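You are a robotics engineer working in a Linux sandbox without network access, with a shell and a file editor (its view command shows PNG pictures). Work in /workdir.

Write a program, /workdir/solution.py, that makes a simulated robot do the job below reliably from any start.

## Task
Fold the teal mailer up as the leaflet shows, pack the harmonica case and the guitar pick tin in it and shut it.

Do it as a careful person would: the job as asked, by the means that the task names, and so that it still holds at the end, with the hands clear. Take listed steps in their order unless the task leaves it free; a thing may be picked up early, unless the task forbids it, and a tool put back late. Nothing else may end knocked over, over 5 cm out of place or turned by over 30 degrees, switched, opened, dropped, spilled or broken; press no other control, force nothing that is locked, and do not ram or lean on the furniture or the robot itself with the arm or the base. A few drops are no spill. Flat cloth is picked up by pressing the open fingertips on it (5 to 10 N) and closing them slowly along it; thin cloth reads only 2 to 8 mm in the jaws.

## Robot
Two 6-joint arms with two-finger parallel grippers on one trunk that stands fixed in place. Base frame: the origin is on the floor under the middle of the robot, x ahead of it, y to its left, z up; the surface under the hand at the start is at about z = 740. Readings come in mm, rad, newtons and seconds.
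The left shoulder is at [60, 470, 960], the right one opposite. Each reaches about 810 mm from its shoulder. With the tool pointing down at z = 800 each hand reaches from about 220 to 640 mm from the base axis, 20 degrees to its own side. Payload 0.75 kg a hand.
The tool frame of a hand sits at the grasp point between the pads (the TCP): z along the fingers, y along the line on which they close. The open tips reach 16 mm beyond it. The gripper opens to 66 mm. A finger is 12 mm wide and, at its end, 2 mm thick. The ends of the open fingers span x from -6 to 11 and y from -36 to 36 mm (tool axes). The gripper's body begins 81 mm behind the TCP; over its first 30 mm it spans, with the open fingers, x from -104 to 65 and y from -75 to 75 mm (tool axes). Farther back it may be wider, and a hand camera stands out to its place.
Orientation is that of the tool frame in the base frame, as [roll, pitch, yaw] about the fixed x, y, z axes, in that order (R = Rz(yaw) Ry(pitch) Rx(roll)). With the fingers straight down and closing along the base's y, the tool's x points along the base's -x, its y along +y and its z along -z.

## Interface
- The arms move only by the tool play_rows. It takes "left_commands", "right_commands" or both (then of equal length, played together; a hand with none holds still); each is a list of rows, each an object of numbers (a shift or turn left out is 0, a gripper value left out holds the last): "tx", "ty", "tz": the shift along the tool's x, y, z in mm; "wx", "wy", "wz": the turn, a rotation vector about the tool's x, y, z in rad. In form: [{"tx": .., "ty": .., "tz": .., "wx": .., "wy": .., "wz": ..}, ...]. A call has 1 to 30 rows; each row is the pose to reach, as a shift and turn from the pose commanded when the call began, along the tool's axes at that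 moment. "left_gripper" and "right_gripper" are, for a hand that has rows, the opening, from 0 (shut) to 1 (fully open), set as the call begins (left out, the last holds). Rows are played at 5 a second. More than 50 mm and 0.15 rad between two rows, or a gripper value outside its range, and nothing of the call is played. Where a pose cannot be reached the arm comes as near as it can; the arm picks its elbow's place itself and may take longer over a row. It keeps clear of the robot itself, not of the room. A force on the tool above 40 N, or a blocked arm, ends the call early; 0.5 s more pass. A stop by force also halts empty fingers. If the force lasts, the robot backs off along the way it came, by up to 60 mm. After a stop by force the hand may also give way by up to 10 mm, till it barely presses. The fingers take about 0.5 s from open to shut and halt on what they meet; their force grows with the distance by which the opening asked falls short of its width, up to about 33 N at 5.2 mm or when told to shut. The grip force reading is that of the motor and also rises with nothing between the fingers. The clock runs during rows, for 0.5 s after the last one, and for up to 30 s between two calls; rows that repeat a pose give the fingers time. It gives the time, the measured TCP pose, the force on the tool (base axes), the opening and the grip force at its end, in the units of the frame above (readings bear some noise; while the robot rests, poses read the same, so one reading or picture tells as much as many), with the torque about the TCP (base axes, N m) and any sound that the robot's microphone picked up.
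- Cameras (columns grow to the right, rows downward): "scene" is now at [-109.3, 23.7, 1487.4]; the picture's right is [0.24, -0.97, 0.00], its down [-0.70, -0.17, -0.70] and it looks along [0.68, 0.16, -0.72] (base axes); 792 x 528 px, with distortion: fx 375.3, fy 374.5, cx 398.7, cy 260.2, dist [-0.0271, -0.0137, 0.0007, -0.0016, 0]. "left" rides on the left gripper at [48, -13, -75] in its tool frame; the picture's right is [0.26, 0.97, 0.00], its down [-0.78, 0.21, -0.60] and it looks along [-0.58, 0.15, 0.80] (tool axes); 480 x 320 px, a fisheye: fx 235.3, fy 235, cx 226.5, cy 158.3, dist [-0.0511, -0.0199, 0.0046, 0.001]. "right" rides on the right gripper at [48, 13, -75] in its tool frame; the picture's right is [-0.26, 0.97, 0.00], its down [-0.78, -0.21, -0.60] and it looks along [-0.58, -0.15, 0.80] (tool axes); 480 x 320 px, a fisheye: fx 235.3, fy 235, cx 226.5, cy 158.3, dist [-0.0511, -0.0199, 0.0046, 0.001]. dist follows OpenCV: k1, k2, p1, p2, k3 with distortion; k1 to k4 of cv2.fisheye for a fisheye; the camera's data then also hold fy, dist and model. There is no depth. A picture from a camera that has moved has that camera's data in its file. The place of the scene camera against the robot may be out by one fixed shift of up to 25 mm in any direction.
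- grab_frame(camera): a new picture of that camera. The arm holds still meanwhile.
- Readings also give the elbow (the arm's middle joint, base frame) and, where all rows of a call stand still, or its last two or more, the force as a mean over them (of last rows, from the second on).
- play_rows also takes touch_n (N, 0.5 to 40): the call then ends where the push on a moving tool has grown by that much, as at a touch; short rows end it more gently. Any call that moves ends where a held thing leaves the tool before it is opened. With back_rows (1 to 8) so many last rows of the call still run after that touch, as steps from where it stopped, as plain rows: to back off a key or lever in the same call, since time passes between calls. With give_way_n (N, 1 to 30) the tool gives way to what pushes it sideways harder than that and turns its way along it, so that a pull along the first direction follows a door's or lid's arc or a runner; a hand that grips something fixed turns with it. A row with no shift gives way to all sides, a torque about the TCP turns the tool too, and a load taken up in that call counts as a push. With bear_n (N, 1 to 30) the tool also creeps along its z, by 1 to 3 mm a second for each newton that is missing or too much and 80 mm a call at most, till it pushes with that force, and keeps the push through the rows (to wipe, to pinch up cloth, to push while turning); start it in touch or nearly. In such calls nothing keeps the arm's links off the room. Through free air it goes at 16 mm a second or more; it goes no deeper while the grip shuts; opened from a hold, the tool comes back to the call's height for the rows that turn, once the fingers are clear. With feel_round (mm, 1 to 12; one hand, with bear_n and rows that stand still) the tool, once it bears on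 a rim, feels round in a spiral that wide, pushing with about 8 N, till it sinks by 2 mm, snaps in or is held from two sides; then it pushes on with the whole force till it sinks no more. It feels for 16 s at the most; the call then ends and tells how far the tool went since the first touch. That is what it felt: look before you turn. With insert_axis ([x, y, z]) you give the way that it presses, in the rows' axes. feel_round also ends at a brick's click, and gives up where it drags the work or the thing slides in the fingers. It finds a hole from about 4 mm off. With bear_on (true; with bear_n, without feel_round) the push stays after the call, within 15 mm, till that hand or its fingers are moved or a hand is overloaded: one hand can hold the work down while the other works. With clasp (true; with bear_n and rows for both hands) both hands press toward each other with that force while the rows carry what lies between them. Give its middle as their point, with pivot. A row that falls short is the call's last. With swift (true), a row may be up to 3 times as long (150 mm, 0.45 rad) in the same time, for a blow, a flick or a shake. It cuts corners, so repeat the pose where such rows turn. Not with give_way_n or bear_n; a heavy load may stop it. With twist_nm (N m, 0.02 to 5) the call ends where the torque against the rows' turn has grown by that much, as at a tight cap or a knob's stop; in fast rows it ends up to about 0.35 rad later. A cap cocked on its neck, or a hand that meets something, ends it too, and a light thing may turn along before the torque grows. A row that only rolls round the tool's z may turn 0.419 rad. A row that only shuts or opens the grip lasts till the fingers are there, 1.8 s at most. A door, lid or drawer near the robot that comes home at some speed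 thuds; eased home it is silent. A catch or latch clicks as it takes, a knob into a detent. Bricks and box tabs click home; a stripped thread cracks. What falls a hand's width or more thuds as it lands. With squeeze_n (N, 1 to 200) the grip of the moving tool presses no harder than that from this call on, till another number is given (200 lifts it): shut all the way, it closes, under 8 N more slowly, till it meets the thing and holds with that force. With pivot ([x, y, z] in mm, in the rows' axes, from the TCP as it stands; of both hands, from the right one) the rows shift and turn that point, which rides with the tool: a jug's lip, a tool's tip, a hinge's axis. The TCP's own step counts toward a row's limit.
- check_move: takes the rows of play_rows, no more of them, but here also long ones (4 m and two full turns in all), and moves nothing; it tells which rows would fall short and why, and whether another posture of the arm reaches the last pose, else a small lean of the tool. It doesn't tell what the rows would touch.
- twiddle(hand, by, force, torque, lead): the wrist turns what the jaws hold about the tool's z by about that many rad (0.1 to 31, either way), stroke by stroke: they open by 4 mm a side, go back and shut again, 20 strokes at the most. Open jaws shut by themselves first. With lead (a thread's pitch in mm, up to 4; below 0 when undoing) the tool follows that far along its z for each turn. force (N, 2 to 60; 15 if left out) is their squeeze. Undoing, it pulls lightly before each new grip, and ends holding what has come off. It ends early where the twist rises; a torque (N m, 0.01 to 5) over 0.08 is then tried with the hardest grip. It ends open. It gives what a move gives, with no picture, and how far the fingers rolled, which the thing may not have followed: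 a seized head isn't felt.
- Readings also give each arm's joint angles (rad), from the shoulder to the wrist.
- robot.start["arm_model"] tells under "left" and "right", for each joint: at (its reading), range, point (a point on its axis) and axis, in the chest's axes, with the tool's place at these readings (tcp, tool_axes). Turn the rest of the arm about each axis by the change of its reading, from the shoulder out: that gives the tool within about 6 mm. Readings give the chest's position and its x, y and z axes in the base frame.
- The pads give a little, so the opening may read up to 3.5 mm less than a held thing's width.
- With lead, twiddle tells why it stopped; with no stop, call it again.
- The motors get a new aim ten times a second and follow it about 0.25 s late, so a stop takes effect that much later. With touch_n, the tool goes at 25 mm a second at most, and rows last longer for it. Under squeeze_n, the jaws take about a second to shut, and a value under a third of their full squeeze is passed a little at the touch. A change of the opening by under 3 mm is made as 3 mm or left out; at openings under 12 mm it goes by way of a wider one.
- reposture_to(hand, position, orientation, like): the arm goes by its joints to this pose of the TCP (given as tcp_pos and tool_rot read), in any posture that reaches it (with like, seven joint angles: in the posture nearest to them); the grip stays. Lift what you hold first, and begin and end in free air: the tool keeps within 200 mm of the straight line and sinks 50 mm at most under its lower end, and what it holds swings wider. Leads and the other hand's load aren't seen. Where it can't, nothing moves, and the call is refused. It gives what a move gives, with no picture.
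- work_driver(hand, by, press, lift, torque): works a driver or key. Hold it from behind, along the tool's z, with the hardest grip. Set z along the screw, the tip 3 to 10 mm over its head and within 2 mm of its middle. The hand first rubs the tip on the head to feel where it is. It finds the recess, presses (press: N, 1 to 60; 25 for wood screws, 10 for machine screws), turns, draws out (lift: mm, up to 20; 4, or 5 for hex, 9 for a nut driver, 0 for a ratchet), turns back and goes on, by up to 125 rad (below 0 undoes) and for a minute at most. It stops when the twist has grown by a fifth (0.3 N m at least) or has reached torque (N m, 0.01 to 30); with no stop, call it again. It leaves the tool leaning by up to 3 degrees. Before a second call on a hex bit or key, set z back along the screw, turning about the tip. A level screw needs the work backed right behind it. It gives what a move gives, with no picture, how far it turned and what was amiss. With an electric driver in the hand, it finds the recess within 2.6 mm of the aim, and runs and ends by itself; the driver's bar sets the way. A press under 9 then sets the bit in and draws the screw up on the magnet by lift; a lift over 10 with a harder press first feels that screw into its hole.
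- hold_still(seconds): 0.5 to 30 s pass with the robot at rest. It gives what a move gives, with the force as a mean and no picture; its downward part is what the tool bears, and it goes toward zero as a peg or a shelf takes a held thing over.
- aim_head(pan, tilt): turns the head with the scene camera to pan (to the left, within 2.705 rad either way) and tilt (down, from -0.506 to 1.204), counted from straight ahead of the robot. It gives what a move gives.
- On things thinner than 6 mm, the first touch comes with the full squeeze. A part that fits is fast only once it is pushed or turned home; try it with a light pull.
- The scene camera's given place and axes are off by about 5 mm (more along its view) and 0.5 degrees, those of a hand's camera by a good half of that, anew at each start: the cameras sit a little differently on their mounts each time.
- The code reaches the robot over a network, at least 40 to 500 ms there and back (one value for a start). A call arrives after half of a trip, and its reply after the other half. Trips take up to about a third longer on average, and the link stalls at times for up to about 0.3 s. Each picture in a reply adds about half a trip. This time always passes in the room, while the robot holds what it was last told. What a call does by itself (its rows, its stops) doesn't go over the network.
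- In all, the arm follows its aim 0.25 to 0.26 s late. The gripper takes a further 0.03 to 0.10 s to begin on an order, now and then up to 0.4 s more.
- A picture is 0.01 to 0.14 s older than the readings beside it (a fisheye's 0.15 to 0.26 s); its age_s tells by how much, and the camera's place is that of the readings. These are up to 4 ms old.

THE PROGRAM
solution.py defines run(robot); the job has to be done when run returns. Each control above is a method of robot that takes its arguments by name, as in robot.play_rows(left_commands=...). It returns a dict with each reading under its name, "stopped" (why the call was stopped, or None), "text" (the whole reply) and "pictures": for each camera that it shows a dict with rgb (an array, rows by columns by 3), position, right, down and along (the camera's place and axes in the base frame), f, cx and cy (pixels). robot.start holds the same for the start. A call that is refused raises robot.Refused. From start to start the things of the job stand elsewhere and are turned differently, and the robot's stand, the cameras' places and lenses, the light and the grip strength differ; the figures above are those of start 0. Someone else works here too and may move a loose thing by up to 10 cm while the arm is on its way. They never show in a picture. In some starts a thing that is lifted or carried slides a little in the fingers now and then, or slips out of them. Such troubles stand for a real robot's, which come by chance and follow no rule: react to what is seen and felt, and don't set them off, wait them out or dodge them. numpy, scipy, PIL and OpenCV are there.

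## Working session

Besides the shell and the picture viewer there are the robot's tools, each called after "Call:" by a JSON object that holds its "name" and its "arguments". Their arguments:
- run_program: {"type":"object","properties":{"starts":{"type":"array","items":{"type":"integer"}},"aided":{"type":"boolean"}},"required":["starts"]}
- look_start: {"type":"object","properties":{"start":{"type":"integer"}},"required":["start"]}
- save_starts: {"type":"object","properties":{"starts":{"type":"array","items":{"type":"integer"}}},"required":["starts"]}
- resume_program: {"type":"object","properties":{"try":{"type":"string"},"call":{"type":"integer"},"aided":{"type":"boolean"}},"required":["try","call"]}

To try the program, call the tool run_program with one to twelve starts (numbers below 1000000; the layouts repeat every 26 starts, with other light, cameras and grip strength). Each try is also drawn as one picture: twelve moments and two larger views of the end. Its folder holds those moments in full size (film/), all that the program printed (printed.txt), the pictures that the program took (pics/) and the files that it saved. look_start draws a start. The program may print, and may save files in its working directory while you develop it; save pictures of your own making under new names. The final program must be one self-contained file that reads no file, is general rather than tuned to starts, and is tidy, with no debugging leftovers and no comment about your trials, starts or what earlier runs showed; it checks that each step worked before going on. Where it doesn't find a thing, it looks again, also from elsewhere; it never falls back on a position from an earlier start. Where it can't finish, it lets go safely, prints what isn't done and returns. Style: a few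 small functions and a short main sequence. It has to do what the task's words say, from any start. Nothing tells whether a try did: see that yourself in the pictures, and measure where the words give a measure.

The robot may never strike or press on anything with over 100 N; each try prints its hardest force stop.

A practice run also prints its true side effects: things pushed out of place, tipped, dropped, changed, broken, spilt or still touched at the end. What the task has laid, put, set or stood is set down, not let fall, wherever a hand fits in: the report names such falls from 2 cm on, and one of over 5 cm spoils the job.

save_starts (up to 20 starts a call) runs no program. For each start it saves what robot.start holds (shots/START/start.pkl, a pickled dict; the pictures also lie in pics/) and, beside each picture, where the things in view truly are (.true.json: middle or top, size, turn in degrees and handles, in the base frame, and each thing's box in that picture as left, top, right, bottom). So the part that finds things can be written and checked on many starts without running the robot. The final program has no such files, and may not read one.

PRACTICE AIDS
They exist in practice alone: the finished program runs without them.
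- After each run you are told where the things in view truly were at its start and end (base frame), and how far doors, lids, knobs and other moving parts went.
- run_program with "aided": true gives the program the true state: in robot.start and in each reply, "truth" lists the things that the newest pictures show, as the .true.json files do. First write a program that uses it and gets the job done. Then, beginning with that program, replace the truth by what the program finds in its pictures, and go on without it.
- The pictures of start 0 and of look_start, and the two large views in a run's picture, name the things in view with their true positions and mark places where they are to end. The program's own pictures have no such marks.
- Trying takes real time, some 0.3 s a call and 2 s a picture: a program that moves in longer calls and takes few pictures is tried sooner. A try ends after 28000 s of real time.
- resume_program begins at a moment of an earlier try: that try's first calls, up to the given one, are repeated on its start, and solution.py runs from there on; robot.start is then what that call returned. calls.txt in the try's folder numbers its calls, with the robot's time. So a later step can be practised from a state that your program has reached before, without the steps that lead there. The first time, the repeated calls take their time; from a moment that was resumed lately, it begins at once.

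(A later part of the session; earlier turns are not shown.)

```bash
cd /workdir && cat f/a_kin.py f/b_model.py f/c_vision.py
```

```text
"""Fold the teal mailer, pack the harmonica case and the pick tin, and shut it."""
import re

import cv2
import numpy as np
from scipy.spatial.transform import Rotation

# ---------------------------------------------------------------- geometry (mm)

SIDE = {"left": 1, "right": -1}
OTHER = {"left": "right", "right": "left"}
TABLE = 740.0


def turn(vector):
    return cv2.Rodrigues(np.asarray(vector, float))[0]


def about(axis, angle):
    return turn(angle * np.eye(3)["xyz".index(axis)])


def pose(R=np.eye(3), p=(0, 0, 0)):
    T = np.eye(4)
    T[:3, :3], T[:3, 3] = R, p
    return T


def on_table(x, y, yaw):
    return pose(about("z", yaw), [x, y, TABLE])


def inv(T):
    return pose(T[:3, :3].T, -T[:3, :3].T @ T[:3, 3])


def apply(T, points):
    return np.asarray(points, float) @ T[:3, :3].T + T[:3, 3]


def raised(T, height):
    return pose(p=[0, 0, height]) @ T


def backed(T, distance):
    return T @ pose(p=[0, 0, -distance])


def unit(v):
    return v / (np.linalg.norm(v, axis=-1, keepdims=True) + 1e-9)


def twist(A, B):
    """The shift and rotation vector from A to B, along A's axes."""
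    D = inv(A) @ B
    return np.r_[D[:3, 3], Rotation.from_matrix(D[:3, :3]).as_rotvec()]


def moved(T, by):
    return T @ pose(turn(by[3:]), by[:3])


def subdivided(starts, goals, limits):
    """Paths of equal length from the starts through the goals, in steps within the limits (mm, rad)."""
    paths = {key: [start] for key, start in zip(goals, starts)}
    for stage in zip(*goals.values()):
        legs = np.array([twist(path[-1], goal) for path, goal in zip(paths.values(), stage)])
        count = 1 + int((np.linalg.norm(legs.reshape(-1, 2, 3), axis=2) / limits).max())
        for path, leg in zip(paths.values(), legs):
            path += [moved(path[-1], leg * (k + 1) / count) for k in range(count)]
    return {key: path[1:] for key, path in paths.items()}


def sind(degrees):
    return np.sin(np.radians(degrees))


def cosd(degrees):
    return np.cos(np.radians(degrees))


def steps(start, end, size=5):
    return np.linspace(start, end, int(abs(end - start) / size) + 2)[1:]


# ---------------------------------------------------------------- arm kinematics

SHOULDER = np.array([60.0, 470.0, 960.0])
UPPER_ARM, UPPER_BEND, FOREARM, HAND = 305.94, 0.1974, 300.0, 199.7
JOINT_RANGE = np.array([[-3.05, -1.81, 0.04, -3.05, -1.83, -3.05], [3.05, 1.22, 3.10, 3.05, 2.19, 3.05]])
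TOOL_ON_WRIST = about("y", np.pi / 2)
EASY_WRIST = np.array([0, 0, 0, 0, 0.6, 0])
TIP = np.array([3.0, 0, 16])


def forward(s, q):
    """Tool pose, and the places of shoulder, elbow and wrist, for the arm on side s."""
    shoulder = SHOULDER * [1, s, 1]
    R = about("z", -s * q[0])
    elbow = shoulder + UPPER_ARM * R @ [np.sin(q[1] + UPPER_BEND), 0, np.cos(q[1] + UPPER_BEND)]
    R = R @ about("y", q[1] + q[2] - np.pi / 2)
    wrist = elbow + FOREARM * R[:, 0]
    R = R @ about("x", -s * q[3]) @ about("y", q[4]) @ about("x", -s * q[5])
    return pose(R @ TOOL_ON_WRIST, wrist + HAND * R[:, 0]), shoulder, elbow, wrist


def inverse(s, T, near):
    """The joint angles closest to `near` that put the tool at T, or None."""
    d = T[:3, 3] - HAND * T[:3, 2] - SHOULDER * [1, s, 1]
    reach = np.linalg.norm(d)
    if not 120 < reach < UPPER_ARM + FOREARM - 1:
        return None
    azimuth = np.arctan2(d[1], d[0])
    lean = np.arccos(d[2] / reach) - np.arccos((UPPER_ARM**2 + reach**2 - FOREARM**2) / (2 * UPPER_ARM * reach))
    bend = np.arccos((reach**2 - UPPER_ARM**2 - FOREARM**2) / (2 * UPPER_ARM * FOREARM))
    M = (about("z", azimuth) @ about("y", lean + bend - np.pi / 2)).T @ T[:3, :3] @ TOOL_ON_WRIST.T
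    postures = [np.array([-s * azimuth, lean - UPPER_BEND, bend + UPPER_BEND,
                          -s * np.arctan2(flip * M[1, 0], -flip * M[2, 0]), flip * np.arccos(np.clip(M[0, 0], -1, 1)),
                          -s * np.arctan2(flip * M[0, 1], flip * M[0, 2])]) for flip in (1, -1)]
    q = min(postures, key=lambda q: np.abs(q - near).sum())
    return q if (JOINT_RANGE[0] < q).all() and (q < JOINT_RANGE[1]).all() else None


def jacobian(s, q, point):
    """How a point of the tool moves with each joint."""
    T, shoulder, elbow, wrist = forward(s, q)
    across, fore = about("z", -s * q[0])[:, 1], unit(wrist - elbow)
    axes = [[0, 0, -s], across, across, -s * fore, turn(-s * q[3] * fore) @ across, -s * T[:3, 2]]
    return np.cross(axes, apply(T, point) - np.array([shoulder, shoulder, elbow, wrist, wrist, wrist])).T


# ---------------------------------------------------------------- the mailer
# Its frame lies under the middle of the base: u toward the lid, v to the left, z up.
# Crease angles are in degrees, 0 on the flat blank, positive toward the inside.

MID = 1.5  # half the card's thickness


def blank_panels():
    """For each panel: the panel it hangs on, its direction from the crease, the crease's distance, its outline."""
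    def whole(half):
        return half + [(u, -v) for u, v in half[::-1]]

    panels = {"base": (None, (0, 0), 0, whole([(-54, 88.3), (54, 88.3)])),
              "front": ("base", (-1, 0), 54, whole([(-107, 4), (-118, 11), (-118, 85), (-54, 85)])),
              "back": ("base", (1, 0), 54, whole([(54, 85), (119, 85)])),
              "lid": ("back", (1, 0), 119, whole([(119, 77), (223.4, 77)])),
              "flap": ("lid", (1, 0), 223.4, whole([(223.4, 72.1), (264, 72.1), (276.5, 66.5), (282, 55)]))}
    ear = [(57.5, 85), (57.5, 134), (101.3, 134), (115.2, 110), (116.4, 85)]
    for hand, s in SIDE.items():
        for name, parent, crease, outline in (
                ("outer", "base", 88.3, [(-55.2, 88.3), (-55.2, 153.3), (55.2, 153.3), (55.2, 88.3)]),
                ("top", hand + " outer", 153.3, [(-51, 153.3), (-50.7, 160), (50.7, 160), (51, 153.3)]),
                ("inner", hand + " top", 160, [(-50.7, 160), (-48, 223.2), (48, 223.2), (50.7, 160)]),
                ("back ear", "back", 85, ear),
                ("front ear", "front", 85, [(-u, v) for u, v in ear[::-1]]),
                ("wing", "lid", 77, [(122, 77), (123.3, 86.7), (140, 112.7), (166, 132.4), (198.7, 132.4), (217.5, 77)])):
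            panels[f"{hand} {name}"] = (parent, (0, s), crease, [(u, s * v) for u, v in outline[::s]])
    return panels


PANELS = blank_panels()
NAMES = list(PANELS)
LOCKED = {"outer": 90, "top": 90, "inner": 90, "front ear": 90, "back ear": 90}
SPRUNG = {"outer": 50, "top": 48, "inner": 62}


def with_side(angles, side, state):
    return {**angles, **{f"{side} {panel}": angle for panel, angle in state.items()}}


def is_locked(angles, name):
    """Whether this crease belongs to a side wall whose tabs are home."""
    side, _, panel = name.partition(" ")
    return panel in LOCKED and angles[side + " inner"] + angles[side + " top"] > 170


def folded(angles):
    """For each panel, the move from its place in the flat blank to its place at these crease angles."""
    frames = {"base": np.eye(4)}
    for name in NAMES[1:]:
        parent, (du, dv), crease, _ = PANELS[name]
        R = turn(np.radians(angles.get(name, 0)) * np.array([dv, -du, 0]))
        pivot = np.array([du * crease, dv * crease, MID])
        frames[name] = frames[parent] @ pose(R, pivot - R @ pivot)
    return frames


class Outline:
    """Sample points along the panels' borders, and which of them show as edges of the teal."""

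    def __init__(self):
        self.map = np.full((600, 600), 255, np.uint8)
        rows = []
        for index, name in enumerate(NAMES):
            corners = np.array(PANELS[name][3], float)
            cv2.fillPoly(self.map, [np.round(corners + 300).astype(np.int32)], index)
            for a, b in zip(corners, np.roll(corners, -1, 0)):
                count, (du, dv) = max(1, int(np.linalg.norm(b - a) / 6)), unit(b - a)
                rows += [[*(a + (b - a) * (k + 0.5) / count), MID, -dv, du, 0, index] for k in range(count)]
        rows = np.array(rows)
        self.points, self.outward, self.panel = rows[:, :3], rows[:, 3:6], rows[:, 6].astype(int)
        self.cut = self.panel_at(self.points + 2.5 * self.outward) == 255

    def panel_at(self, points):
        cells = np.clip(points[..., :2] + 300.5, 0, 599).astype(int)
        return self.map[cells[..., 1], cells[..., 0]]

    def place(self, frames, which, points):
        """Where these samples are once their panels are folded."""
        T = np.array(list(frames.values()))[self.panel[which]]
        return np.einsum("nij,nj->ni", T[:, :3, :3], points) + T[:, :3, 3]

    def depth(self, frames, eye, rays):
        """How far each ray goes until it meets card."""
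        nearest = np.full(len(rays), np.inf)
        for index, T in enumerate(frames.values()):
            start, along = apply(inv(T), eye), rays @ T[:3, :3]
            t = (MID - start[2]) / (along[:, 2] + 1e-9)
            hit = (t > 0) & (self.panel_at(start + t[:, None] * along) == index)
            nearest[hit] = np.minimum(nearest[hit], t[hit])
        return nearest

    def seen_from(self, frames, eye):
        """The samples where teal ends against the room or a brown cut edge: index, point, outward way."""
        sight = self.points - np.array([apply(inv(T), eye) for T in frames.values()])[self.panel]
        away = unit(np.cross(np.cross(self.outward, [0, 0, 1]), sight))
        away *= np.sign((away * self.outward).sum(1))[:, None]
        points = self.points + MID * np.where(self.cut[:, None], -np.sign(sight) * [0, 0, 1], away)
        rays, past = (self.place(frames, slice(None), points + gap * away) - eye for gap in (0, 6))
        shown = self.depth(frames, eye, unit(rays)) > np.linalg.norm(rays, axis=1) - 4
        against_room = np.isinf(self.depth(frames, eye, unit(past))) & (np.abs(unit(sight)[:, 2]) > 0.1)
        brown = self.cut & ((unit(sight) * self.outward).sum(1) < -0.3)
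        which = np.flatnonzero(shown & (against_room | brown))
        return which, points[which], away[which]


OUTLINE = Outline()


# ---------------------------------------------------------------- seeing

class View:
    """A picture, balanced on the robot's grey, with its camera's lens and place."""

    def __init__(self, picture):
        self.lens = picture
        self.place = pose(Rotation.from_matrix(np.c_[picture["right"], picture["down"], picture["along"]]).as_matrix(),
                          picture["position"])
        rgb = cv2.GaussianBlur(picture["rgb"].astype(np.float32), (0, 0), 0.6) + 6
        low = rgb[-len(rgb) // 3::2, ::2].reshape(-1, 3)
        low = low[(low.min(1) > 20) & (low.max(1) < 1.4 * low.min(1))]
        grey = np.median(low[low[:, 1] <= np.percentile(low[:, 1], 60)], 0)
        self.rgb = rgb * (grey.mean() / grey)
        red, cyan = self.rgb[..., 0], self.rgb[..., 1:].mean(-1)
        teal = np.log(cyan / red)
        not_robot = (teal < -0.12) | (red > 1.8 * grey.mean())
        self.maps = np.dstack([cyan - red, teal, not_robot]).astype(np.float32)

    def project(self, points):
        """Pixels of points given in the camera's frame; far off the picture where the lens doesn't see them."""
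        x, y, z = np.moveaxis(points, -1, 0)
        k, r = self.lens["dist"], np.hypot(x, y) + 1e-9
        angle = np.arctan2(r, z)
        if self.lens["model"] == "fisheye":
            scale = angle * np.polyval([*k[::-1], 1], angle**2) / r
            a, b = x * scale, y * scale
        else:
            x, y, r2 = x / z, y / z, (r / z)**2
            scale = np.polyval([k[4], k[1], k[0], 1], r2)
            a = x * scale + 2 * k[2] * x * y + k[3] * (r2 + 2 * x * x)
            b = y * scale + 2 * k[3] * x * y + k[2] * (r2 + 2 * y * y)
        a = a + 9 * (angle > 1.1)
        return np.stack([self.lens["f"] * a + self.lens["cx"], self.lens["fy"] * b + self.lens["cy"]], -1)

    def sample(self, image, points):
        """The image's values at a 2-D array of base-frame points."""
        return cv2.remap(image, self.project(apply(inv(self.place), points)).astype(np.float32), None, cv2.INTER_LINEAR)

    def edges(self, T, frames, reach):
        """Match the mailer (T: its frame in the camera's) to teal's edges within `reach` mm of its outline.

        Gives the samples found, their points, edge pixels and normals,
        and for every sample a verdict: 1 where teal fades as it should, -1 where it plainly doesn't, else 0.
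        """
        which, points, away = OUTLINE.seen_from(frames, inv(T)[:3, 3])
        along = np.cross(OUTLINE.outward[which], [0, 0, 1])
        at, beyond, ahead = (self.project(apply(T, OUTLINE.place(frames, which, points + d))) for d in (0, away, along))
        normal = unit(ahead - at) @ [[0, 1], [-1, 0]]
        scale = (normal * (beyond - at)).sum(1)[:, None]
        normal, reach = normal * np.sign(scale), np.clip(reach * np.abs(scale), 1.5, 1.2 * reach)
        offsets = np.arange(-reach.max() - 3, reach.max() + 3.5, 0.5)
        lines = (at[:, None] + normal[:, None] * offsets.clip(-reach - 2.5, reach + 2.5)[..., None]).astype(np.float32)
        chroma, teal, not_robot = np.moveaxis(cv2.remap(self.maps, lines, None, cv2.INTER_LINEAR), -1, 0)
        edge = (teal[:, :-10] > 0.4) & (teal[:, :-10] - teal[:, 7:-3] > 0.3) & (not_robot[:, 7:-3] + not_robot[:, 10:] > 0.5)
        drop = (chroma[:, 3:-7] - chroma[:, 7:-3]) / (np.abs(chroma[:, :-10]) + 20)
        strength = edge * np.minimum(drop, 0.6 + 0.1 * drop) * (1 - 0.6 * (offsets[5:-5] / reach)**2)
        strength[np.abs(offsets[5:-5]) > reach] = 0
        found = strength.max(1) > 0.1
        first = strength.argmax(1)[found]
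        profile = np.minimum.accumulate(np.take_along_axis(chroma[found], first[:, None] + np.arange(11), 1), 1)
        level = (profile[:, :1] + np.maximum(profile[:, -1:], profile[:, -1:] / 2)) / 2
        crossing = offsets[first] + 0.5 * np.clip((profile[:, :-1] - level) / (1e-6 - np.diff(profile)), 0, 1).sum(1)
        fades = (teal.max(1) > 0.4) & (teal.clip(0.1) < 0.7 * np.maximum.accumulate(teal, 1)).any(1)
        verdicts = np.zeros(len(OUTLINE.cut))
        verdicts[which] = np.where(fades, 1, -1) * (((teal < 0.25) & (not_robot < 0.5)).mean(1) < 0.3)
        return which[found], points[found], at[found] + normal[found] * crossing[:, None], normal[found], verdicts


def fit_edges(views, model, x, sigma, reaches):
    """Adjust x, trusted to sigma, until model(x) = (mailer frame in each camera, crease angles) fits the views."""
    def misfit(z):
        places, angles = model(x + z * sigma)
        frames = folded(angles)
        return np.concatenate([((view.project(apply(T, OUTLINE.place(frames, which, points))) - pixels) * normals).sum(1)
                               for view, T, (which, points, pixels, normals, _) in zip(views, places, matches)])

    z = np.zeros(len(x))
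    for reach in reaches:
        places, angles = model(x + z * sigma)
        matches = [view.edges(T, folded(angles), reach) for view, T in zip(views, places)]
        error = misfit(z)
        J = np.stack([(misfit(z + 0.01 * e) - error) / 0.01 for e in np.eye(len(z))], 1)
        J[np.abs(J).max(1) > 1000] = 0
        step, spread = np.zeros(len(z)), 0.4 + reach / 10
        for width in (4, 2, 1, 1):
            weighted = J.T / ((2 * spread)**2 + (2 * (error + J @ step) / width)**2)
            step = -np.linalg.solve(weighted @ J + np.eye(len(z)), weighted @ error + z)
        z += step
    return x + z * sigma


def support(views, place, angles, samples=True):
    """How many of these outline samples the views confirm, and how many they contradict."""
    verdicts = np.array([view.edges(inv(view.place) @ on_table(*place), folded(angles), 3.5)[-1] for view in views]) * samples
    return np.array([(verdicts > 0).sum(), (verdicts < 0).sum()])


def search_mailer(view, angles, yaw):
    """Its rough place (x, y, yaw): where on the table its shape covers the most teal."""
    inner = np.flatnonzero(OUTLINE.panel_at(OUTLINE.points - 5 * OUTLINE.outward) == OUTLINE.panel)[::3]
    points = OUTLINE.place(folded(angles), inner, (OUTLINE.points - 5 * OUTLINE.outward)[inner])
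    is_teal = (view.maps[..., 1] > 0.4) & (np.abs(np.log(view.rgb[..., 1] / view.rgb[..., 2])) < 0.2)
    evidence = cv2.GaussianBlur(np.where(is_teal, 1, -view.maps[..., 2]).astype(np.float32), (0, 0), 2)
    best = np.array([380, 0, yaw])
    for span in ([220, 300, 1.3], [30, 30, 0.2]):
        grid = np.linspace(best - span, best + span, 21)
        shifts = np.array([(x, y, TABLE) for x in grid[:, 0] for y in grid[:, 1]])
        scores = [view.sample(evidence, shifts[:, None] + points @ about("z", a).T).mean(1) for a in grid[:, 2]]
        a, xy = np.unravel_index(np.argmax(scores), np.shape(scores))
        best = np.r_[shifts[xy, :2], grid[a, 2]]
    return best


def fit_mailer(views, place, angles, reaches):
    """Its exact place and crease angles, from rough ones."""
    def model(x):
        return [inv(view.place) @ on_table(*x[:3]) for view in views], dict(zip(NAMES[1:], x[3:]))

    guess = [angles[name] for name in NAMES[1:]]
    doubt = [0 if is_locked(angles, name) else 1 if abs(angles[name]) < 3 else 8 for name in NAMES[1:]]
    x = fit_edges(views, model, np.r_[place, guess], np.r_[15, 15, 0.1, doubt], reaches)
    return x[:3], model(x)[1]


def scan_crease(views, place, angles, name, doubtful):
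    """The angle of one crease: the expected one, unless the views clearly support another."""
    panels = [index for index, panel in enumerate(NAMES) if name in (panel, PANELS[panel][0])]
    samples = OUTLINE.cut & np.isin(OUTLINE.panel, panels)
    if is_locked(angles, name) or not doubtful and support(views, place, angles, samples) @ [1, -1] > -5:
        return angles[name]
    best = max([angles[name], *range(-60, 115, 6)],
               key=lambda a: support(views, place, {**angles, name: a}, samples) @ [1, -0.5] - min(9, abs(a - angles[name]) / 3))
    return max([angles[name], best], key=lambda a: support(views, place, {**angles, name: a}) @ [1, -1])


def track_mailer(views, place, angles, doubtful):
    """Its place and crease angles now, from the expected ones."""
    place, angles = fit_mailer(views, fit_mailer(views, place, angles, (22, 18, 14, 10, 7))[0], angles, (9, 6, 4, 3))
    for side in SIDE:
        if angles[side + " inner"] + angles[side + " top"] > 80:
            angles = max((with_side(angles, side, state) for state in (LOCKED, SPRUNG)),
                         key=lambda option: support(views, place, option) @ [1, -1])
    for name in dict.fromkeys([*doubtful, *NAMES[1:]]):
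        angles[name] = scan_crease(views, place, angles, name, name in doubtful)
    return fit_mailer(views, place, angles, (6, 4, 3))


def fit_robot(scene, shots, place):
    """Joint offsets, camera errors and the flat blank's place, from shots (hand, joint angles, view) of it."""
    def model(x):
        blank, arms = on_table(*x[:3]), dict(zip(SIDE, x[9:].reshape(2, 2, 6)))
        cameras = [moved(forward(SIDE[hand], q + arms[hand][0])[0] @ mount, arms[hand][1])
                   for (hand, q, _), mount in zip(shots, mounts)]
        return [inv(C) @ blank for C in [moved(scene.place, x[3:9])] + cameras], {}

    mounts = [inv(forward(SIDE[hand], q)[0]) @ view.place for hand, q, view in shots]
    arm = [0.008, 0.008, 0.008, 0.025, 0.025, 0.025, 2.5, 2.5, 2.5, 0.004, 0.004, 0.004]
    sigma = np.array([20, 20, 0.05] + [12] * 3 + [0.008] * 3 + arm * 2)
    x = fit_edges([scene] + [view for _, _, view in shots], model, np.r_[place, np.zeros(30)], sigma,
                  (50, 35, 20, 12, 7, 4, 3))
    arms = dict(zip(SIDE, x[9:].reshape(2, 2, 6)))
    return x[:3], {hand: arms[hand][0] for hand in SIDE}, {"scene": x[3:9], **{hand: arms[hand][1] for hand in SIDE}}


def is_red(r, g, b):
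    return r > 1.5 * g


def is_yellow(r, g, b):
    return (g > 1.75 * b) & (r < 1.3 * g)


ITEMS = {"harmonica case": (is_red, (108, 40, 22)), "guitar pick tin": (is_yellow, (72, 46, 18))}


def find_item(view, name, floor=TABLE):
    """The item's place (x, y, yaw of its long side), or None: a patch of its colour that has its footprint."""
    coloured, (length, width, height) = ITEMS[name]
    mask = coloured(*np.moveaxis(view.rgb, -1, 0)).astype(np.uint8)
    for patch in cv2.findContours(cv2.morphologyEx(mask, cv2.MORPH_CLOSE, np.ones((3, 3))),
                                  cv2.RETR_EXTERNAL, cv2.CHAIN_APPROX_SIMPLE)[0]:
        cv2.fillPoly(mask, [patch], 1)
    cells = np.dstack(np.meshgrid(np.arange(120, 680), np.arange(-650, 650), floor))
    footprint = np.minimum(*(view.sample(mask.astype(np.float32), cells + [0, 0, z]) for z in (2, height))) > 0.5
    matches = []
    for patch in cv2.findContours(footprint.astype(np.uint8), cv2.RETR_EXTERNAL, cv2.CHAIN_APPROX_SIMPLE)[0]:
        (x, y), sides, degrees = cv2.minAreaRect(patch)
        misfit = max(abs(max(sides) - length), abs(min(sides) - width))
        if misfit < 10 and cv2.contourArea(patch) > 0.65 * length * width:
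            matches.append((misfit, x + 120, y - 650, np.radians(degrees + 90 * (sides[0] < sides[1]))))
    return np.array(min(matches)[1:]) if matches else None


def find_packed(view, name, frame):
    """How far the item's colour spreads in the folded mailer (least u, greatest u, middle v), or None."""
    coloured, (length, width, height) = ITEMS[name]
    cells = np.dstack(np.meshgrid(np.arange(-52, 53), np.arange(-78, 79), 3 + height))
    mask = coloured(*np.moveaxis(view.sample(view.rgb, apply(frame, cells)), -1, 0)).astype(np.uint8)
    for patch in cv2.findContours(cv2.morphologyEx(mask, cv2.MORPH_CLOSE, np.ones((3, 3))),
                                  cv2.RETR_EXTERNAL, cv2.CHAIN_APPROX_SIMPLE)[0]:
        cv2.fillPoly(mask, [cv2.convexHull(patch)], 1)
    u, v, _ = cells[cv2.medianBlur(mask, 7) > 0].T
    return (*np.percentile(u, [1, 99]), np.median(v)) if len(u) > 0.2 * length * width else None


def free_depth(view):
    """How far ahead the table is clear in the middle, up to the white leaflet."""
    ahead = np.arange(480, 800, 4)
    rgb = view.sample(view.rgb, np.dstack(np.meshgrid(ahead, np.arange(-90, 91, 6), TABLE)))
    white = (rgb.max(-1) < 1.25 * rgb.min(-1)) & (rgb.min(-1) > np.median(rgb[:, :20, 1]))
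    return min(ahead[white.sum(0) > 4], default=ahead[-1])
```

```bash
cd /workdir && cat f/d_arms.py f/g_main.py f/z_dev.py
```

```text
# ---------------------------------------------------------------- moving

JOINT_STIFFNESS = np.array([55, 290, 230, 60, 110, 20]) * 1e3  # N mm per rad


class Mishap(Exception):
    """A step didn't go as planned."""


def lean(ahead=0, outward=0, spin=0):
    """A tool pointing down, spun, and with its body leaning ahead and to its own side (degrees)."""
    return turn(np.radians([-outward, ahead, 0])) @ about("z", np.radians(spin)) @ np.diag([-1.0, 1, -1])


def spot(point, R, across=0):
    """The tool pose with the fingertip that is `across` mm outward of the jaws' middle at this point."""
    return pose(R, point - R @ (TIP + [0, across, 0]))


HOME = spot([330, 225, 140], lean(-10, 45, -10))
ROOM = on_table(0, 0, 0)


class Arm:
    """Where one arm truly is, and the commands that bring its soft, sticky joints to an aim."""

    def __init__(self, name, reply):
        self.name, self.s = name, SIDE[name]
        self.mirror = np.diag([1, self.s, 1, 1])
        self.offsets, self.way, self.trim = np.zeros(6), np.zeros(6), np.zeros((2, 6))
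        self.read(reply)
        self.reset()

    def read(self, reply):
        self.measured = pose(Rotation.from_euler("xyz", reply[self.name + "_tool_rot"]).as_matrix(),
                             reply[self.name + "_tcp_pos"])
        rounded = np.delete(reply[self.name + "_joint angles"], 2)
        exact = inverse(self.s, self.measured, rounded)
        self.joints = self.offsets + (rounded if exact is None or np.abs(exact - rounded).max() > 0.02 else exact)
        self.tool, self.width = forward(self.s, self.joints)[0], reply[self.name + "_width"]

    def relax(self):
        self.aim, self.planned = self.tool, self.joints

    def halt(self):
        """After a stop, the robot holds the arm where it is, against its sag."""
        self.command = forward(self.s, self.joints - self.offsets - self.sag_and_friction(self.joints)[0])[0]

    def reset(self):
        self.relax()
        self.halt()
        self.push = np.zeros(3)

    def posture(self, T, near):
        q = inverse(self.s, T, near)
        if q is None:
            raise Mishap(f"the {self.name} hand can't reach {T[:3, 3].round()}")
        return q

    def sag_and_friction(self, q):
        """How far the arm's weight and the friction keep each joint from its command."""
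        _, shoulder, elbow, wrist = forward(self.s, q)
        out = about("z", -self.s * q[0])[:, 0]
        load = -jacobian(self.s, q, [-20, 0, -100])[2]
        load[1:3] += np.array([0.3 * (elbow - shoulder) + 0.8 * (wrist - shoulder), 0.8 * (wrist - elbow)]) @ out
        return (load * [0, 19.5, 12, 40, 40, 0] * 1e-6 + self.trim[0],
                np.array([3.2, 3.5 + 0.012 * load[1], 6.5, 4.4, 4.2, 4.4]) * 1e-3 - self.trim[1])

    def command_for(self, T, push):
        """The next command on the way through T, ahead of it by the joints' sag, friction and the push (N)."""
        q = self.posture(T, self.planned)
        sag, friction = self.sag_and_friction(q)
        turning = np.abs(q - self.planned) > np.array([1, 1, 1.5, 3, 2, 4]) * 1e-3
        self.way = np.where(turning, np.sign(q - self.planned), self.way)
        self.aim, self.push, self.planned = T, push, np.where(turning, q, self.planned)
        lead = self.way * friction - sag + push @ jacobian(self.s, q, TIP) / JOINT_STIFFNESS
        return forward(self.s, q - self.offsets + lead)[0]

    def learn(self):
        """Trim the commands by what a move through free air has left over."""
        error = np.clip(self.joints - self.planned, -0.005, 0.005)
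        self.trim += 0.2 * np.array([error, error * self.way])
        self.planned = self.joints


class Hand:
    """One hand, or both as mirror images. Poses and pushes are in the mailer's frame, with v to the hand's own side."""

    def __init__(self, job, *arms):
        self.job, self.arms, self.arm, self.name = job, arms, arms[0], arms[0].name

    def named(self, panel):
        return panel if panel in PANELS else f"{self.name} {panel}"

    def angle(self, panel):
        return self.job.angles[self.named(panel)]

    def panel(self, panel, changes=()):
        """A panel's frame, as last seen but for these changed crease angles."""
        angles = {**self.job.angles, **{self.named(name): changes[name] for name in changes}}
        return self.arm.mirror @ folded(angles)[self.named(panel)] @ self.arm.mirror

    def to_base(self, arm, T, frame=None):
        return (self.job.frame if frame is None else frame) @ arm.mirror @ T @ arm.mirror

    def tip(self, across=0):
        return apply(self.arm.mirror @ inv(self.job.frame) @ self.arm.tool @ self.arm.mirror, TIP + [0, across, 0])

    def pushes(self, push):
        return {arm: push @ (self.job.frame @ arm.mirror)[:3, :3].T for arm in self.arms}

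    def swing(self, goal, frame=None):
        """Go there by the joints, through free air."""
        for arm in self.arms:
            self.job.swing(arm, self.to_base(arm, goal, frame))

    def home(self):
        self.swing(HOME, ROOM)
        if min(arm.width for arm in self.arms) < 60:
            self.grip(66)

    def go(self, *goals, push=(0, 0, 0), **options):
        """Go through the goals on straight lines, while the push changes evenly to this one."""
        self.job.go({arm: [self.to_base(arm, T) for T in goals] for arm in self.arms}, self.pushes(push), **options)

    def follow(self, path, pushes):
        self.job.play({arm: [self.to_base(arm, T) for T in path] for arm in self.arms}, self.pushes(pushes))

    def stay(self, push=(0, 0, 0), **options):
        self.job.go({arm: [arm.aim] for arm in self.arms}, self.pushes(push), step=5, **options)

    def relax(self):
        """Take the place where the hand has come to rest as its aim."""
        for arm in self.arms:
            arm.relax()

    def insist(self, limit=8):
        """Push harder, up to the limit (N), while a fingertip lags behind its aim."""
        for _ in range(3):
            pushes = {}
            for arm in self.arms:
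                lag, J = apply(arm.aim, TIP) - apply(arm.tool, TIP), jacobian(arm.s, arm.joints, TIP)
                push = arm.push + 0.8 * np.linalg.solve(J / JOINT_STIFFNESS @ J.T, lag)
                if np.linalg.norm(lag) > 3:
                    pushes[arm] = push * min(1, limit / np.linalg.norm(push))
            if pushes:
                self.job.go({arm: [arm.aim] for arm in pushes}, pushes, step=5, wait=1)

    def grip(self, width, squeeze=200):
        self.job.send({arm: [arm.command] for arm in self.arms}, width, squeeze_n=squeeze)

    def release(self, by=8):
        self.job.carrier = None
        self.grip(min(66, self.arm.width + by))

    def back_off(self, distance):
        self.job.go({arm: [backed(arm.aim, distance)] for arm in self.arms})


class Job:
    """The robot, and what is known of the mailer."""

    def __init__(self, robot):
        self.robot = robot
        self.arms = {name: Arm(name, robot.start) for name in SIDE}
        self.hands = {name: Hand(self, arm) for name, arm in self.arms.items()}
        self.both = Hand(self, *self.arms.values())
        self.camera_errors = dict.fromkeys(["scene", *SIDE], np.zeros(6))
        self.place, self.angles = np.zeros(3), dict.fromkeys(NAMES[1:], 0.0)
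        self.holder = self.held_at = self.carrier = self.picked_at = None
        self.clicks, self.lid_bend = 0, 76

    @property
    def frame(self):
        return on_table(*self.place)

    def take(self, reply, may_stop=False):
        self.clicks += str(reply.get("heard")).count("click")
        for arm in self.arms.values():
            arm.read(reply)
        if reply["stopped"] and not may_stop:
            for arm in self.arms.values():
                arm.reset()
            raise Mishap(reply["stopped"])

    def send(self, commands, grip=None, **options):
        """Play the commands. The robot stops when a panel slides out of the fingers; then go on from there."""
        commands = subdivided([arm.command for arm in commands], commands, (45, 0.14))
        count, played = max(map(len, commands.values())), 30
        for arm, poses in commands.items():
            options[arm.name + "_commands"] = [dict(zip(("tx", "ty", "tz", "wx", "wy", "wz"), twist(arm.command, T).tolist()))
                                               for T in poses[:played]]
            if grip is not None:
                options[arm.name + "_gripper"] = grip / 66
        reply = self.robot.play_rows(**options)
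        for arm, poses in commands.items():
            arm.command = poses[:played][-1]
        slid_out = not self.carrier and "left the tool" in str(reply["stopped"])
        self.take(reply, slid_out)
        if slid_out:
            played = min([count - 1, *map(int, re.findall(r"row (\d+)", reply["stopped"]))])
            for arm in self.arms.values():
                commands.setdefault(arm, [arm.command] * count)
                arm.halt()
        if played < count:
            self.send({arm: poses[played:] for arm, poses in commands.items()})

    def play(self, paths, pushes, grip=None):
        """Play each arm's path, a pose to a row, with a push for each row or one for all."""
        self.send({arm: list(map(arm.command_for, path, np.broadcast_to(pushes[arm], (len(path), 3))))
                   for arm, path in paths.items()}, grip)

    def go(self, goals, pushes=None, step=30, wait=0, grip=None):
        """Move the arms through their goals at `step` mm a row; long steps are for free air."""
        paths = subdivided([arm.aim for arm in goals], goals, (step, 0.1))
        paths = {arm: path + path[-1:] * wait for arm, path in paths.items()}
        self.play(paths, {arm: np.linspace(arm.push, pushes[arm] if pushes else 0, len(path) + 1)[1:]
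                          for arm, path in paths.items()}, grip)
        if step >= 20:
            for arm in goals:
                arm.learn()

    def swing(self, arm, goal):
        """Reposture to the goal; where that is refused, to a pose above it, and go down from there."""
        if np.abs(goal - arm.aim).max() < 1e-6:
            return
        aim = arm.aim
        for lift in (0, 40, 90):
            q = arm.posture(raised(goal, lift), EASY_WRIST)
            arm.way, arm.planned = np.sign(q - arm.joints), q
            T = arm.command_for(raised(goal, lift), np.zeros(3))
            try:
                reply = self.robot.reposture_to(hand=arm.name, position=T[:3, 3].tolist(), like=np.insert(q, 2, 0).tolist(),
                                                orientation=Rotation.from_matrix(T[:3, :3]).as_euler("xyz").tolist())
            except self.robot.Refused:
                arm.aim, arm.planned = aim, arm.joints
                continue
            arm.command = T
            self.take(reply)
            arm.planned = arm.joints
            return self.go({arm: [goal]}) if lift else None
        raise Mishap(f"the {arm.name} arm finds no way to {goal[:3, 3].round()}")

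    def wait(self, seconds):
        self.take(self.robot.hold_still(seconds=seconds))

    def view(self, camera):
        view = View(self.robot.grab_frame(camera=camera)["pictures"][camera])
        if camera in SIDE:
            view.place = self.arms[camera].tool @ inv(self.arms[camera].measured) @ view.place
        view.place = moved(view.place, self.camera_errors[camera])
        return view

    def look(self, *doubtful):
        """See where the mailer is and how it is folded; the doubtful creases may be at any angle."""
        views = [self.view(camera) for camera in self.camera_errors if camera != self.holder]
        for lost in (False, True):
            place = search_mailer(views[0], self.angles, self.place[2]) if lost else self.place
            place, angles = track_mailer(views, place, self.angles, doubtful)
            confirmed, contradicted = support(views, place, angles)
            if confirmed > 30 + 2 * contradicted:
                self.place, self.angles = place, angles
                return
        raise Mishap("the mailer isn't seen as expected")

    def safe_height(self, name):
        """The height above the mailer from which this hand clears its side on the way home."""
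        return 190 if self.angles[name + " outer"] > 20 and self.angles[name + " inner"] < 60 else 110

    def hold(self, name, point, R, push=(0, 0, -16)):
        """Press the mailer down at this point with a hand's shut fingers, and keep it so."""
        if self.holder == name and np.allclose(point, self.held_at):
            return
        self.let_go()
        hand, before, T = self.hands[name], self.place, spot(point, R)
        hand.grip(0)
        hand.swing(backed(T, self.safe_height(name) - point[2]))
        hand.go(raised(T, 9))
        hand.go(raised(T, -1), step=5)
        hand.relax()
        hand.stay(push, wait=2)
        self.holder, self.held_at = name, point
        self.look()
        if (np.abs(self.place - before) > [15, 15, 0.12]).any():
            raise Mishap("the mailer has moved")

    def let_go(self):
        if self.holder:
            hand, self.holder = self.hands[self.holder], None
            hand.stay(wait=1)
            hand.back_off(self.safe_height(hand.name) - self.held_at[2])
            hand.home()

    def withdraw(self):
        """Put back what is carried, let go of everything and bring the hands home."""
        if self.carrier and self.arms[self.carrier].width > 15:
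            arm = self.arms[self.carrier]
            self.go({arm: [raised(arm.aim, max(0, TABLE + 115 - arm.aim[2, 3])), raised(self.picked_at, 85), raised(self.picked_at, 2)]},
                    step=15)
        for name, hand in self.hands.items():
            if name != self.holder and np.abs(hand.arm.tool - hand.to_base(hand.arm, HOME, ROOM)).max() > 25:
                hand.relax()
                hand.release()
                hand.back_off(90)
            if name != self.holder:
                hand.home()
        self.let_go()


# ---------------------------------------------------------------- the job

def attempt(job, name, step, *arguments):
    """Do a step, up to three times; after a mishap, withdraw and look at the mailer anew."""
    for tries in range(3):
        try:
            if tries:
                job.withdraw()
            if tries and step is not survey:
                job.look(*NAMES[1:])
            step(*arguments)
            return True
        except (Mishap, job.robot.Refused) as mishap:
            print(f"{name}: {mishap}")
    return False


def run(robot):
    job = Job(robot)
    left, right = job.hands.values()
    plan = [("find the mailer", survey, job),
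            ("move the harmonica case aside", park, left, "harmonica case"),
            ("move the pick tin aside", park, right, "guitar pick tin"),
            ("fold the back wall", fold_back, job),
            ("fold the front wall", fold_front, job),
            *[(f"fold the {hand.name} {wall} ear", fold_ear, hand, wall) for hand in (left, right) for wall in ("back", "front")],
            ("raise the right side", raise_side, right),
            ("raise the left side", raise_side, left),
            ("fold the side walls", fold_sides, job),
            ("seat the side walls", seat_sides, job),
            ("fold the tuck flap", fold_flap, left),
            ("fold the left wing", fold_wing, left),
            ("fold the right wing", fold_wing, right),
            ("pack the pick tin", pack, right, "guitar pick tin"),
            ("push the pick tin forward", push_forward, right, "guitar pick tin"),
            ("pack the harmonica case", pack, left, "harmonica case"),
            ("shut the lid", shut, left)]
    while plan and attempt(job, *plan[0]):
        plan.pop(0)
    attempt(job, "let go", job.withdraw)
    print("Not done: " + ", ".join(step[0] for step in plan) if plan else "The mailer is packed and shut.")

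# ======== development only
import pickle, traceback
np.set_printoptions(suppress=True,linewidth=220,precision=1)
TN={'back':'back wall','front':'front wall','lid':'lid','flap':'tuck flap'}
for _h in SIDE: TN.update({_h+' outer':_h+' outer wall',_h+' top':_h+' wall top',_h+' inner':_h+' inner wall',_h+' wing':_h+' lid wing',_h+' front ear':_h+' front ear',_h+' back ear':_h+' back ear'})
LOG=[];DEV=dict(step='',job=None,truth=None,t=0)
class Stop(BaseException): pass
def snap(job): return dict(t=DEV['t'],step=DEV['step'],place=job.place.copy(),angles=dict(job.angles),arms={n:dict(tool=a.tool,aim=a.aim,push=a.push,width=a.width,joints=a.joints,offsets=a.offsets,measured=a.measured) for n,a in job.arms.items()})
class Proxy:
    def __init__(s,r): s.r=r
    def __getattr__(s,k):
        f=getattr(s.r,k)
        if k in('start','Refused'): return f
        def g(**a):
            try: r=f(**a)
            except s.r.Refused as e: LOG.append(dict(kind='note',text='REFUSED %s %s'%(k,e),t=DEV['t']));raise
            DEV['t']=r.get('time_s',DEV['t'])
            if k=='grab_frame':
                DEV['truth']=r.get('truth');DEV['n']=DEV.get('n',0)+1
                LOG.append(dict(snap(DEV['job']),kind='pic',cam=a['camera'],data=dict(r['pictures'][a['camera']],rgb=cv2.imencode('.png',r['pictures'][a['camera']]['rgb'])[1]),truth=r.get('truth'),err=DEV['job'].camera_errors[a['camera']]))
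            return r
        return g
def wrap(o,name):
    def deco(f):
        old=getattr(o,name);setattr(o,name,lambda *a,**k:f(old,*a,**k))
    return deco
@wrap(Job,'take')
def _(old,job,reply,*a):
    try: old(job,reply,*a)
    finally:
        st=[f for f in traceback.extract_stack() if f.filename==__file__ and f.name in globals() and f.name not in('run','attempt','_')]
        LOG.append(dict(snap(job),kind='move',where='%s:%d'%(st[-1].name,st[-1].lineno-globals()[st[-1].name].__code__.co_firstlineno) if st else '',reply={k:v for k,v in reply.items() if k not in('pictures','truth')}))
        if DEV['step'].startswith(TRACE): job.robot.grab_frame(camera='scene')
@wrap(Job,'look')
def _(old,job,*d):
    before=snap(job);ok=False
    try: old(job,*d);ok=True
    finally: LOG.append(dict(snap(job),kind='look',before=before,doubt=d,ok=ok,holder=job.holder))
@wrap(Job,'__init__')
def _(old,job,robot): old(job,robot);DEV['job']=job
_attempt=attempt;_run=run
def attempt(job,name,step,*a):
    global RESUME
    if RESUME:
        if not name.startswith(RESUME['step']): return True
        job.place=np.array(RESUME['place']);job.angles=RESUME['angles'];job.camera_errors={k:np.array(v) for k,v in RESUME['err'].items()}
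        for n,arm in job.arms.items(): arm.offsets=np.array(RESUME['offsets'][n])
        DEV['step']='resume';job.wait(.5);job.both.relax();RESUME=None
        for h in job.hands.values():
            if h.tip()[2]<100: h.back_off(100)
            h.home()
        job.look()
    DEV['step']=name
    def once(*a):
        try: step(*a)
        except Exception as e:
            LOG.append(dict(kind='note',text='MISHAP %s: %r'%(name,e),t=DEV['t']));DEV['bad']=DEV.get('bad',0)+1
            if DEV['bad']>MISHAPS: job.robot.grab_frame(camera='scene');raise Stop
            raise
    ok=_attempt(job,name,step if step is survey else once,*a)
    if name.startswith(LAST): EXTRA(job);raise Stop
    return ok
def run(robot):
    try: _run(Proxy(robot))
    except Stop: pass
    except Exception: LOG.append(dict(kind='note',text=traceback.format_exc(),t=DEV['t']));print(traceback.format_exc()[-600:])
    finally: pickle.dump(LOG,open('log.pkl','wb'))
RESUME=None;TRACE=('-',);LAST='-';MISHAPS=5;EXTRA=lambda job:0
__file__=run.__code__.co_filename
```

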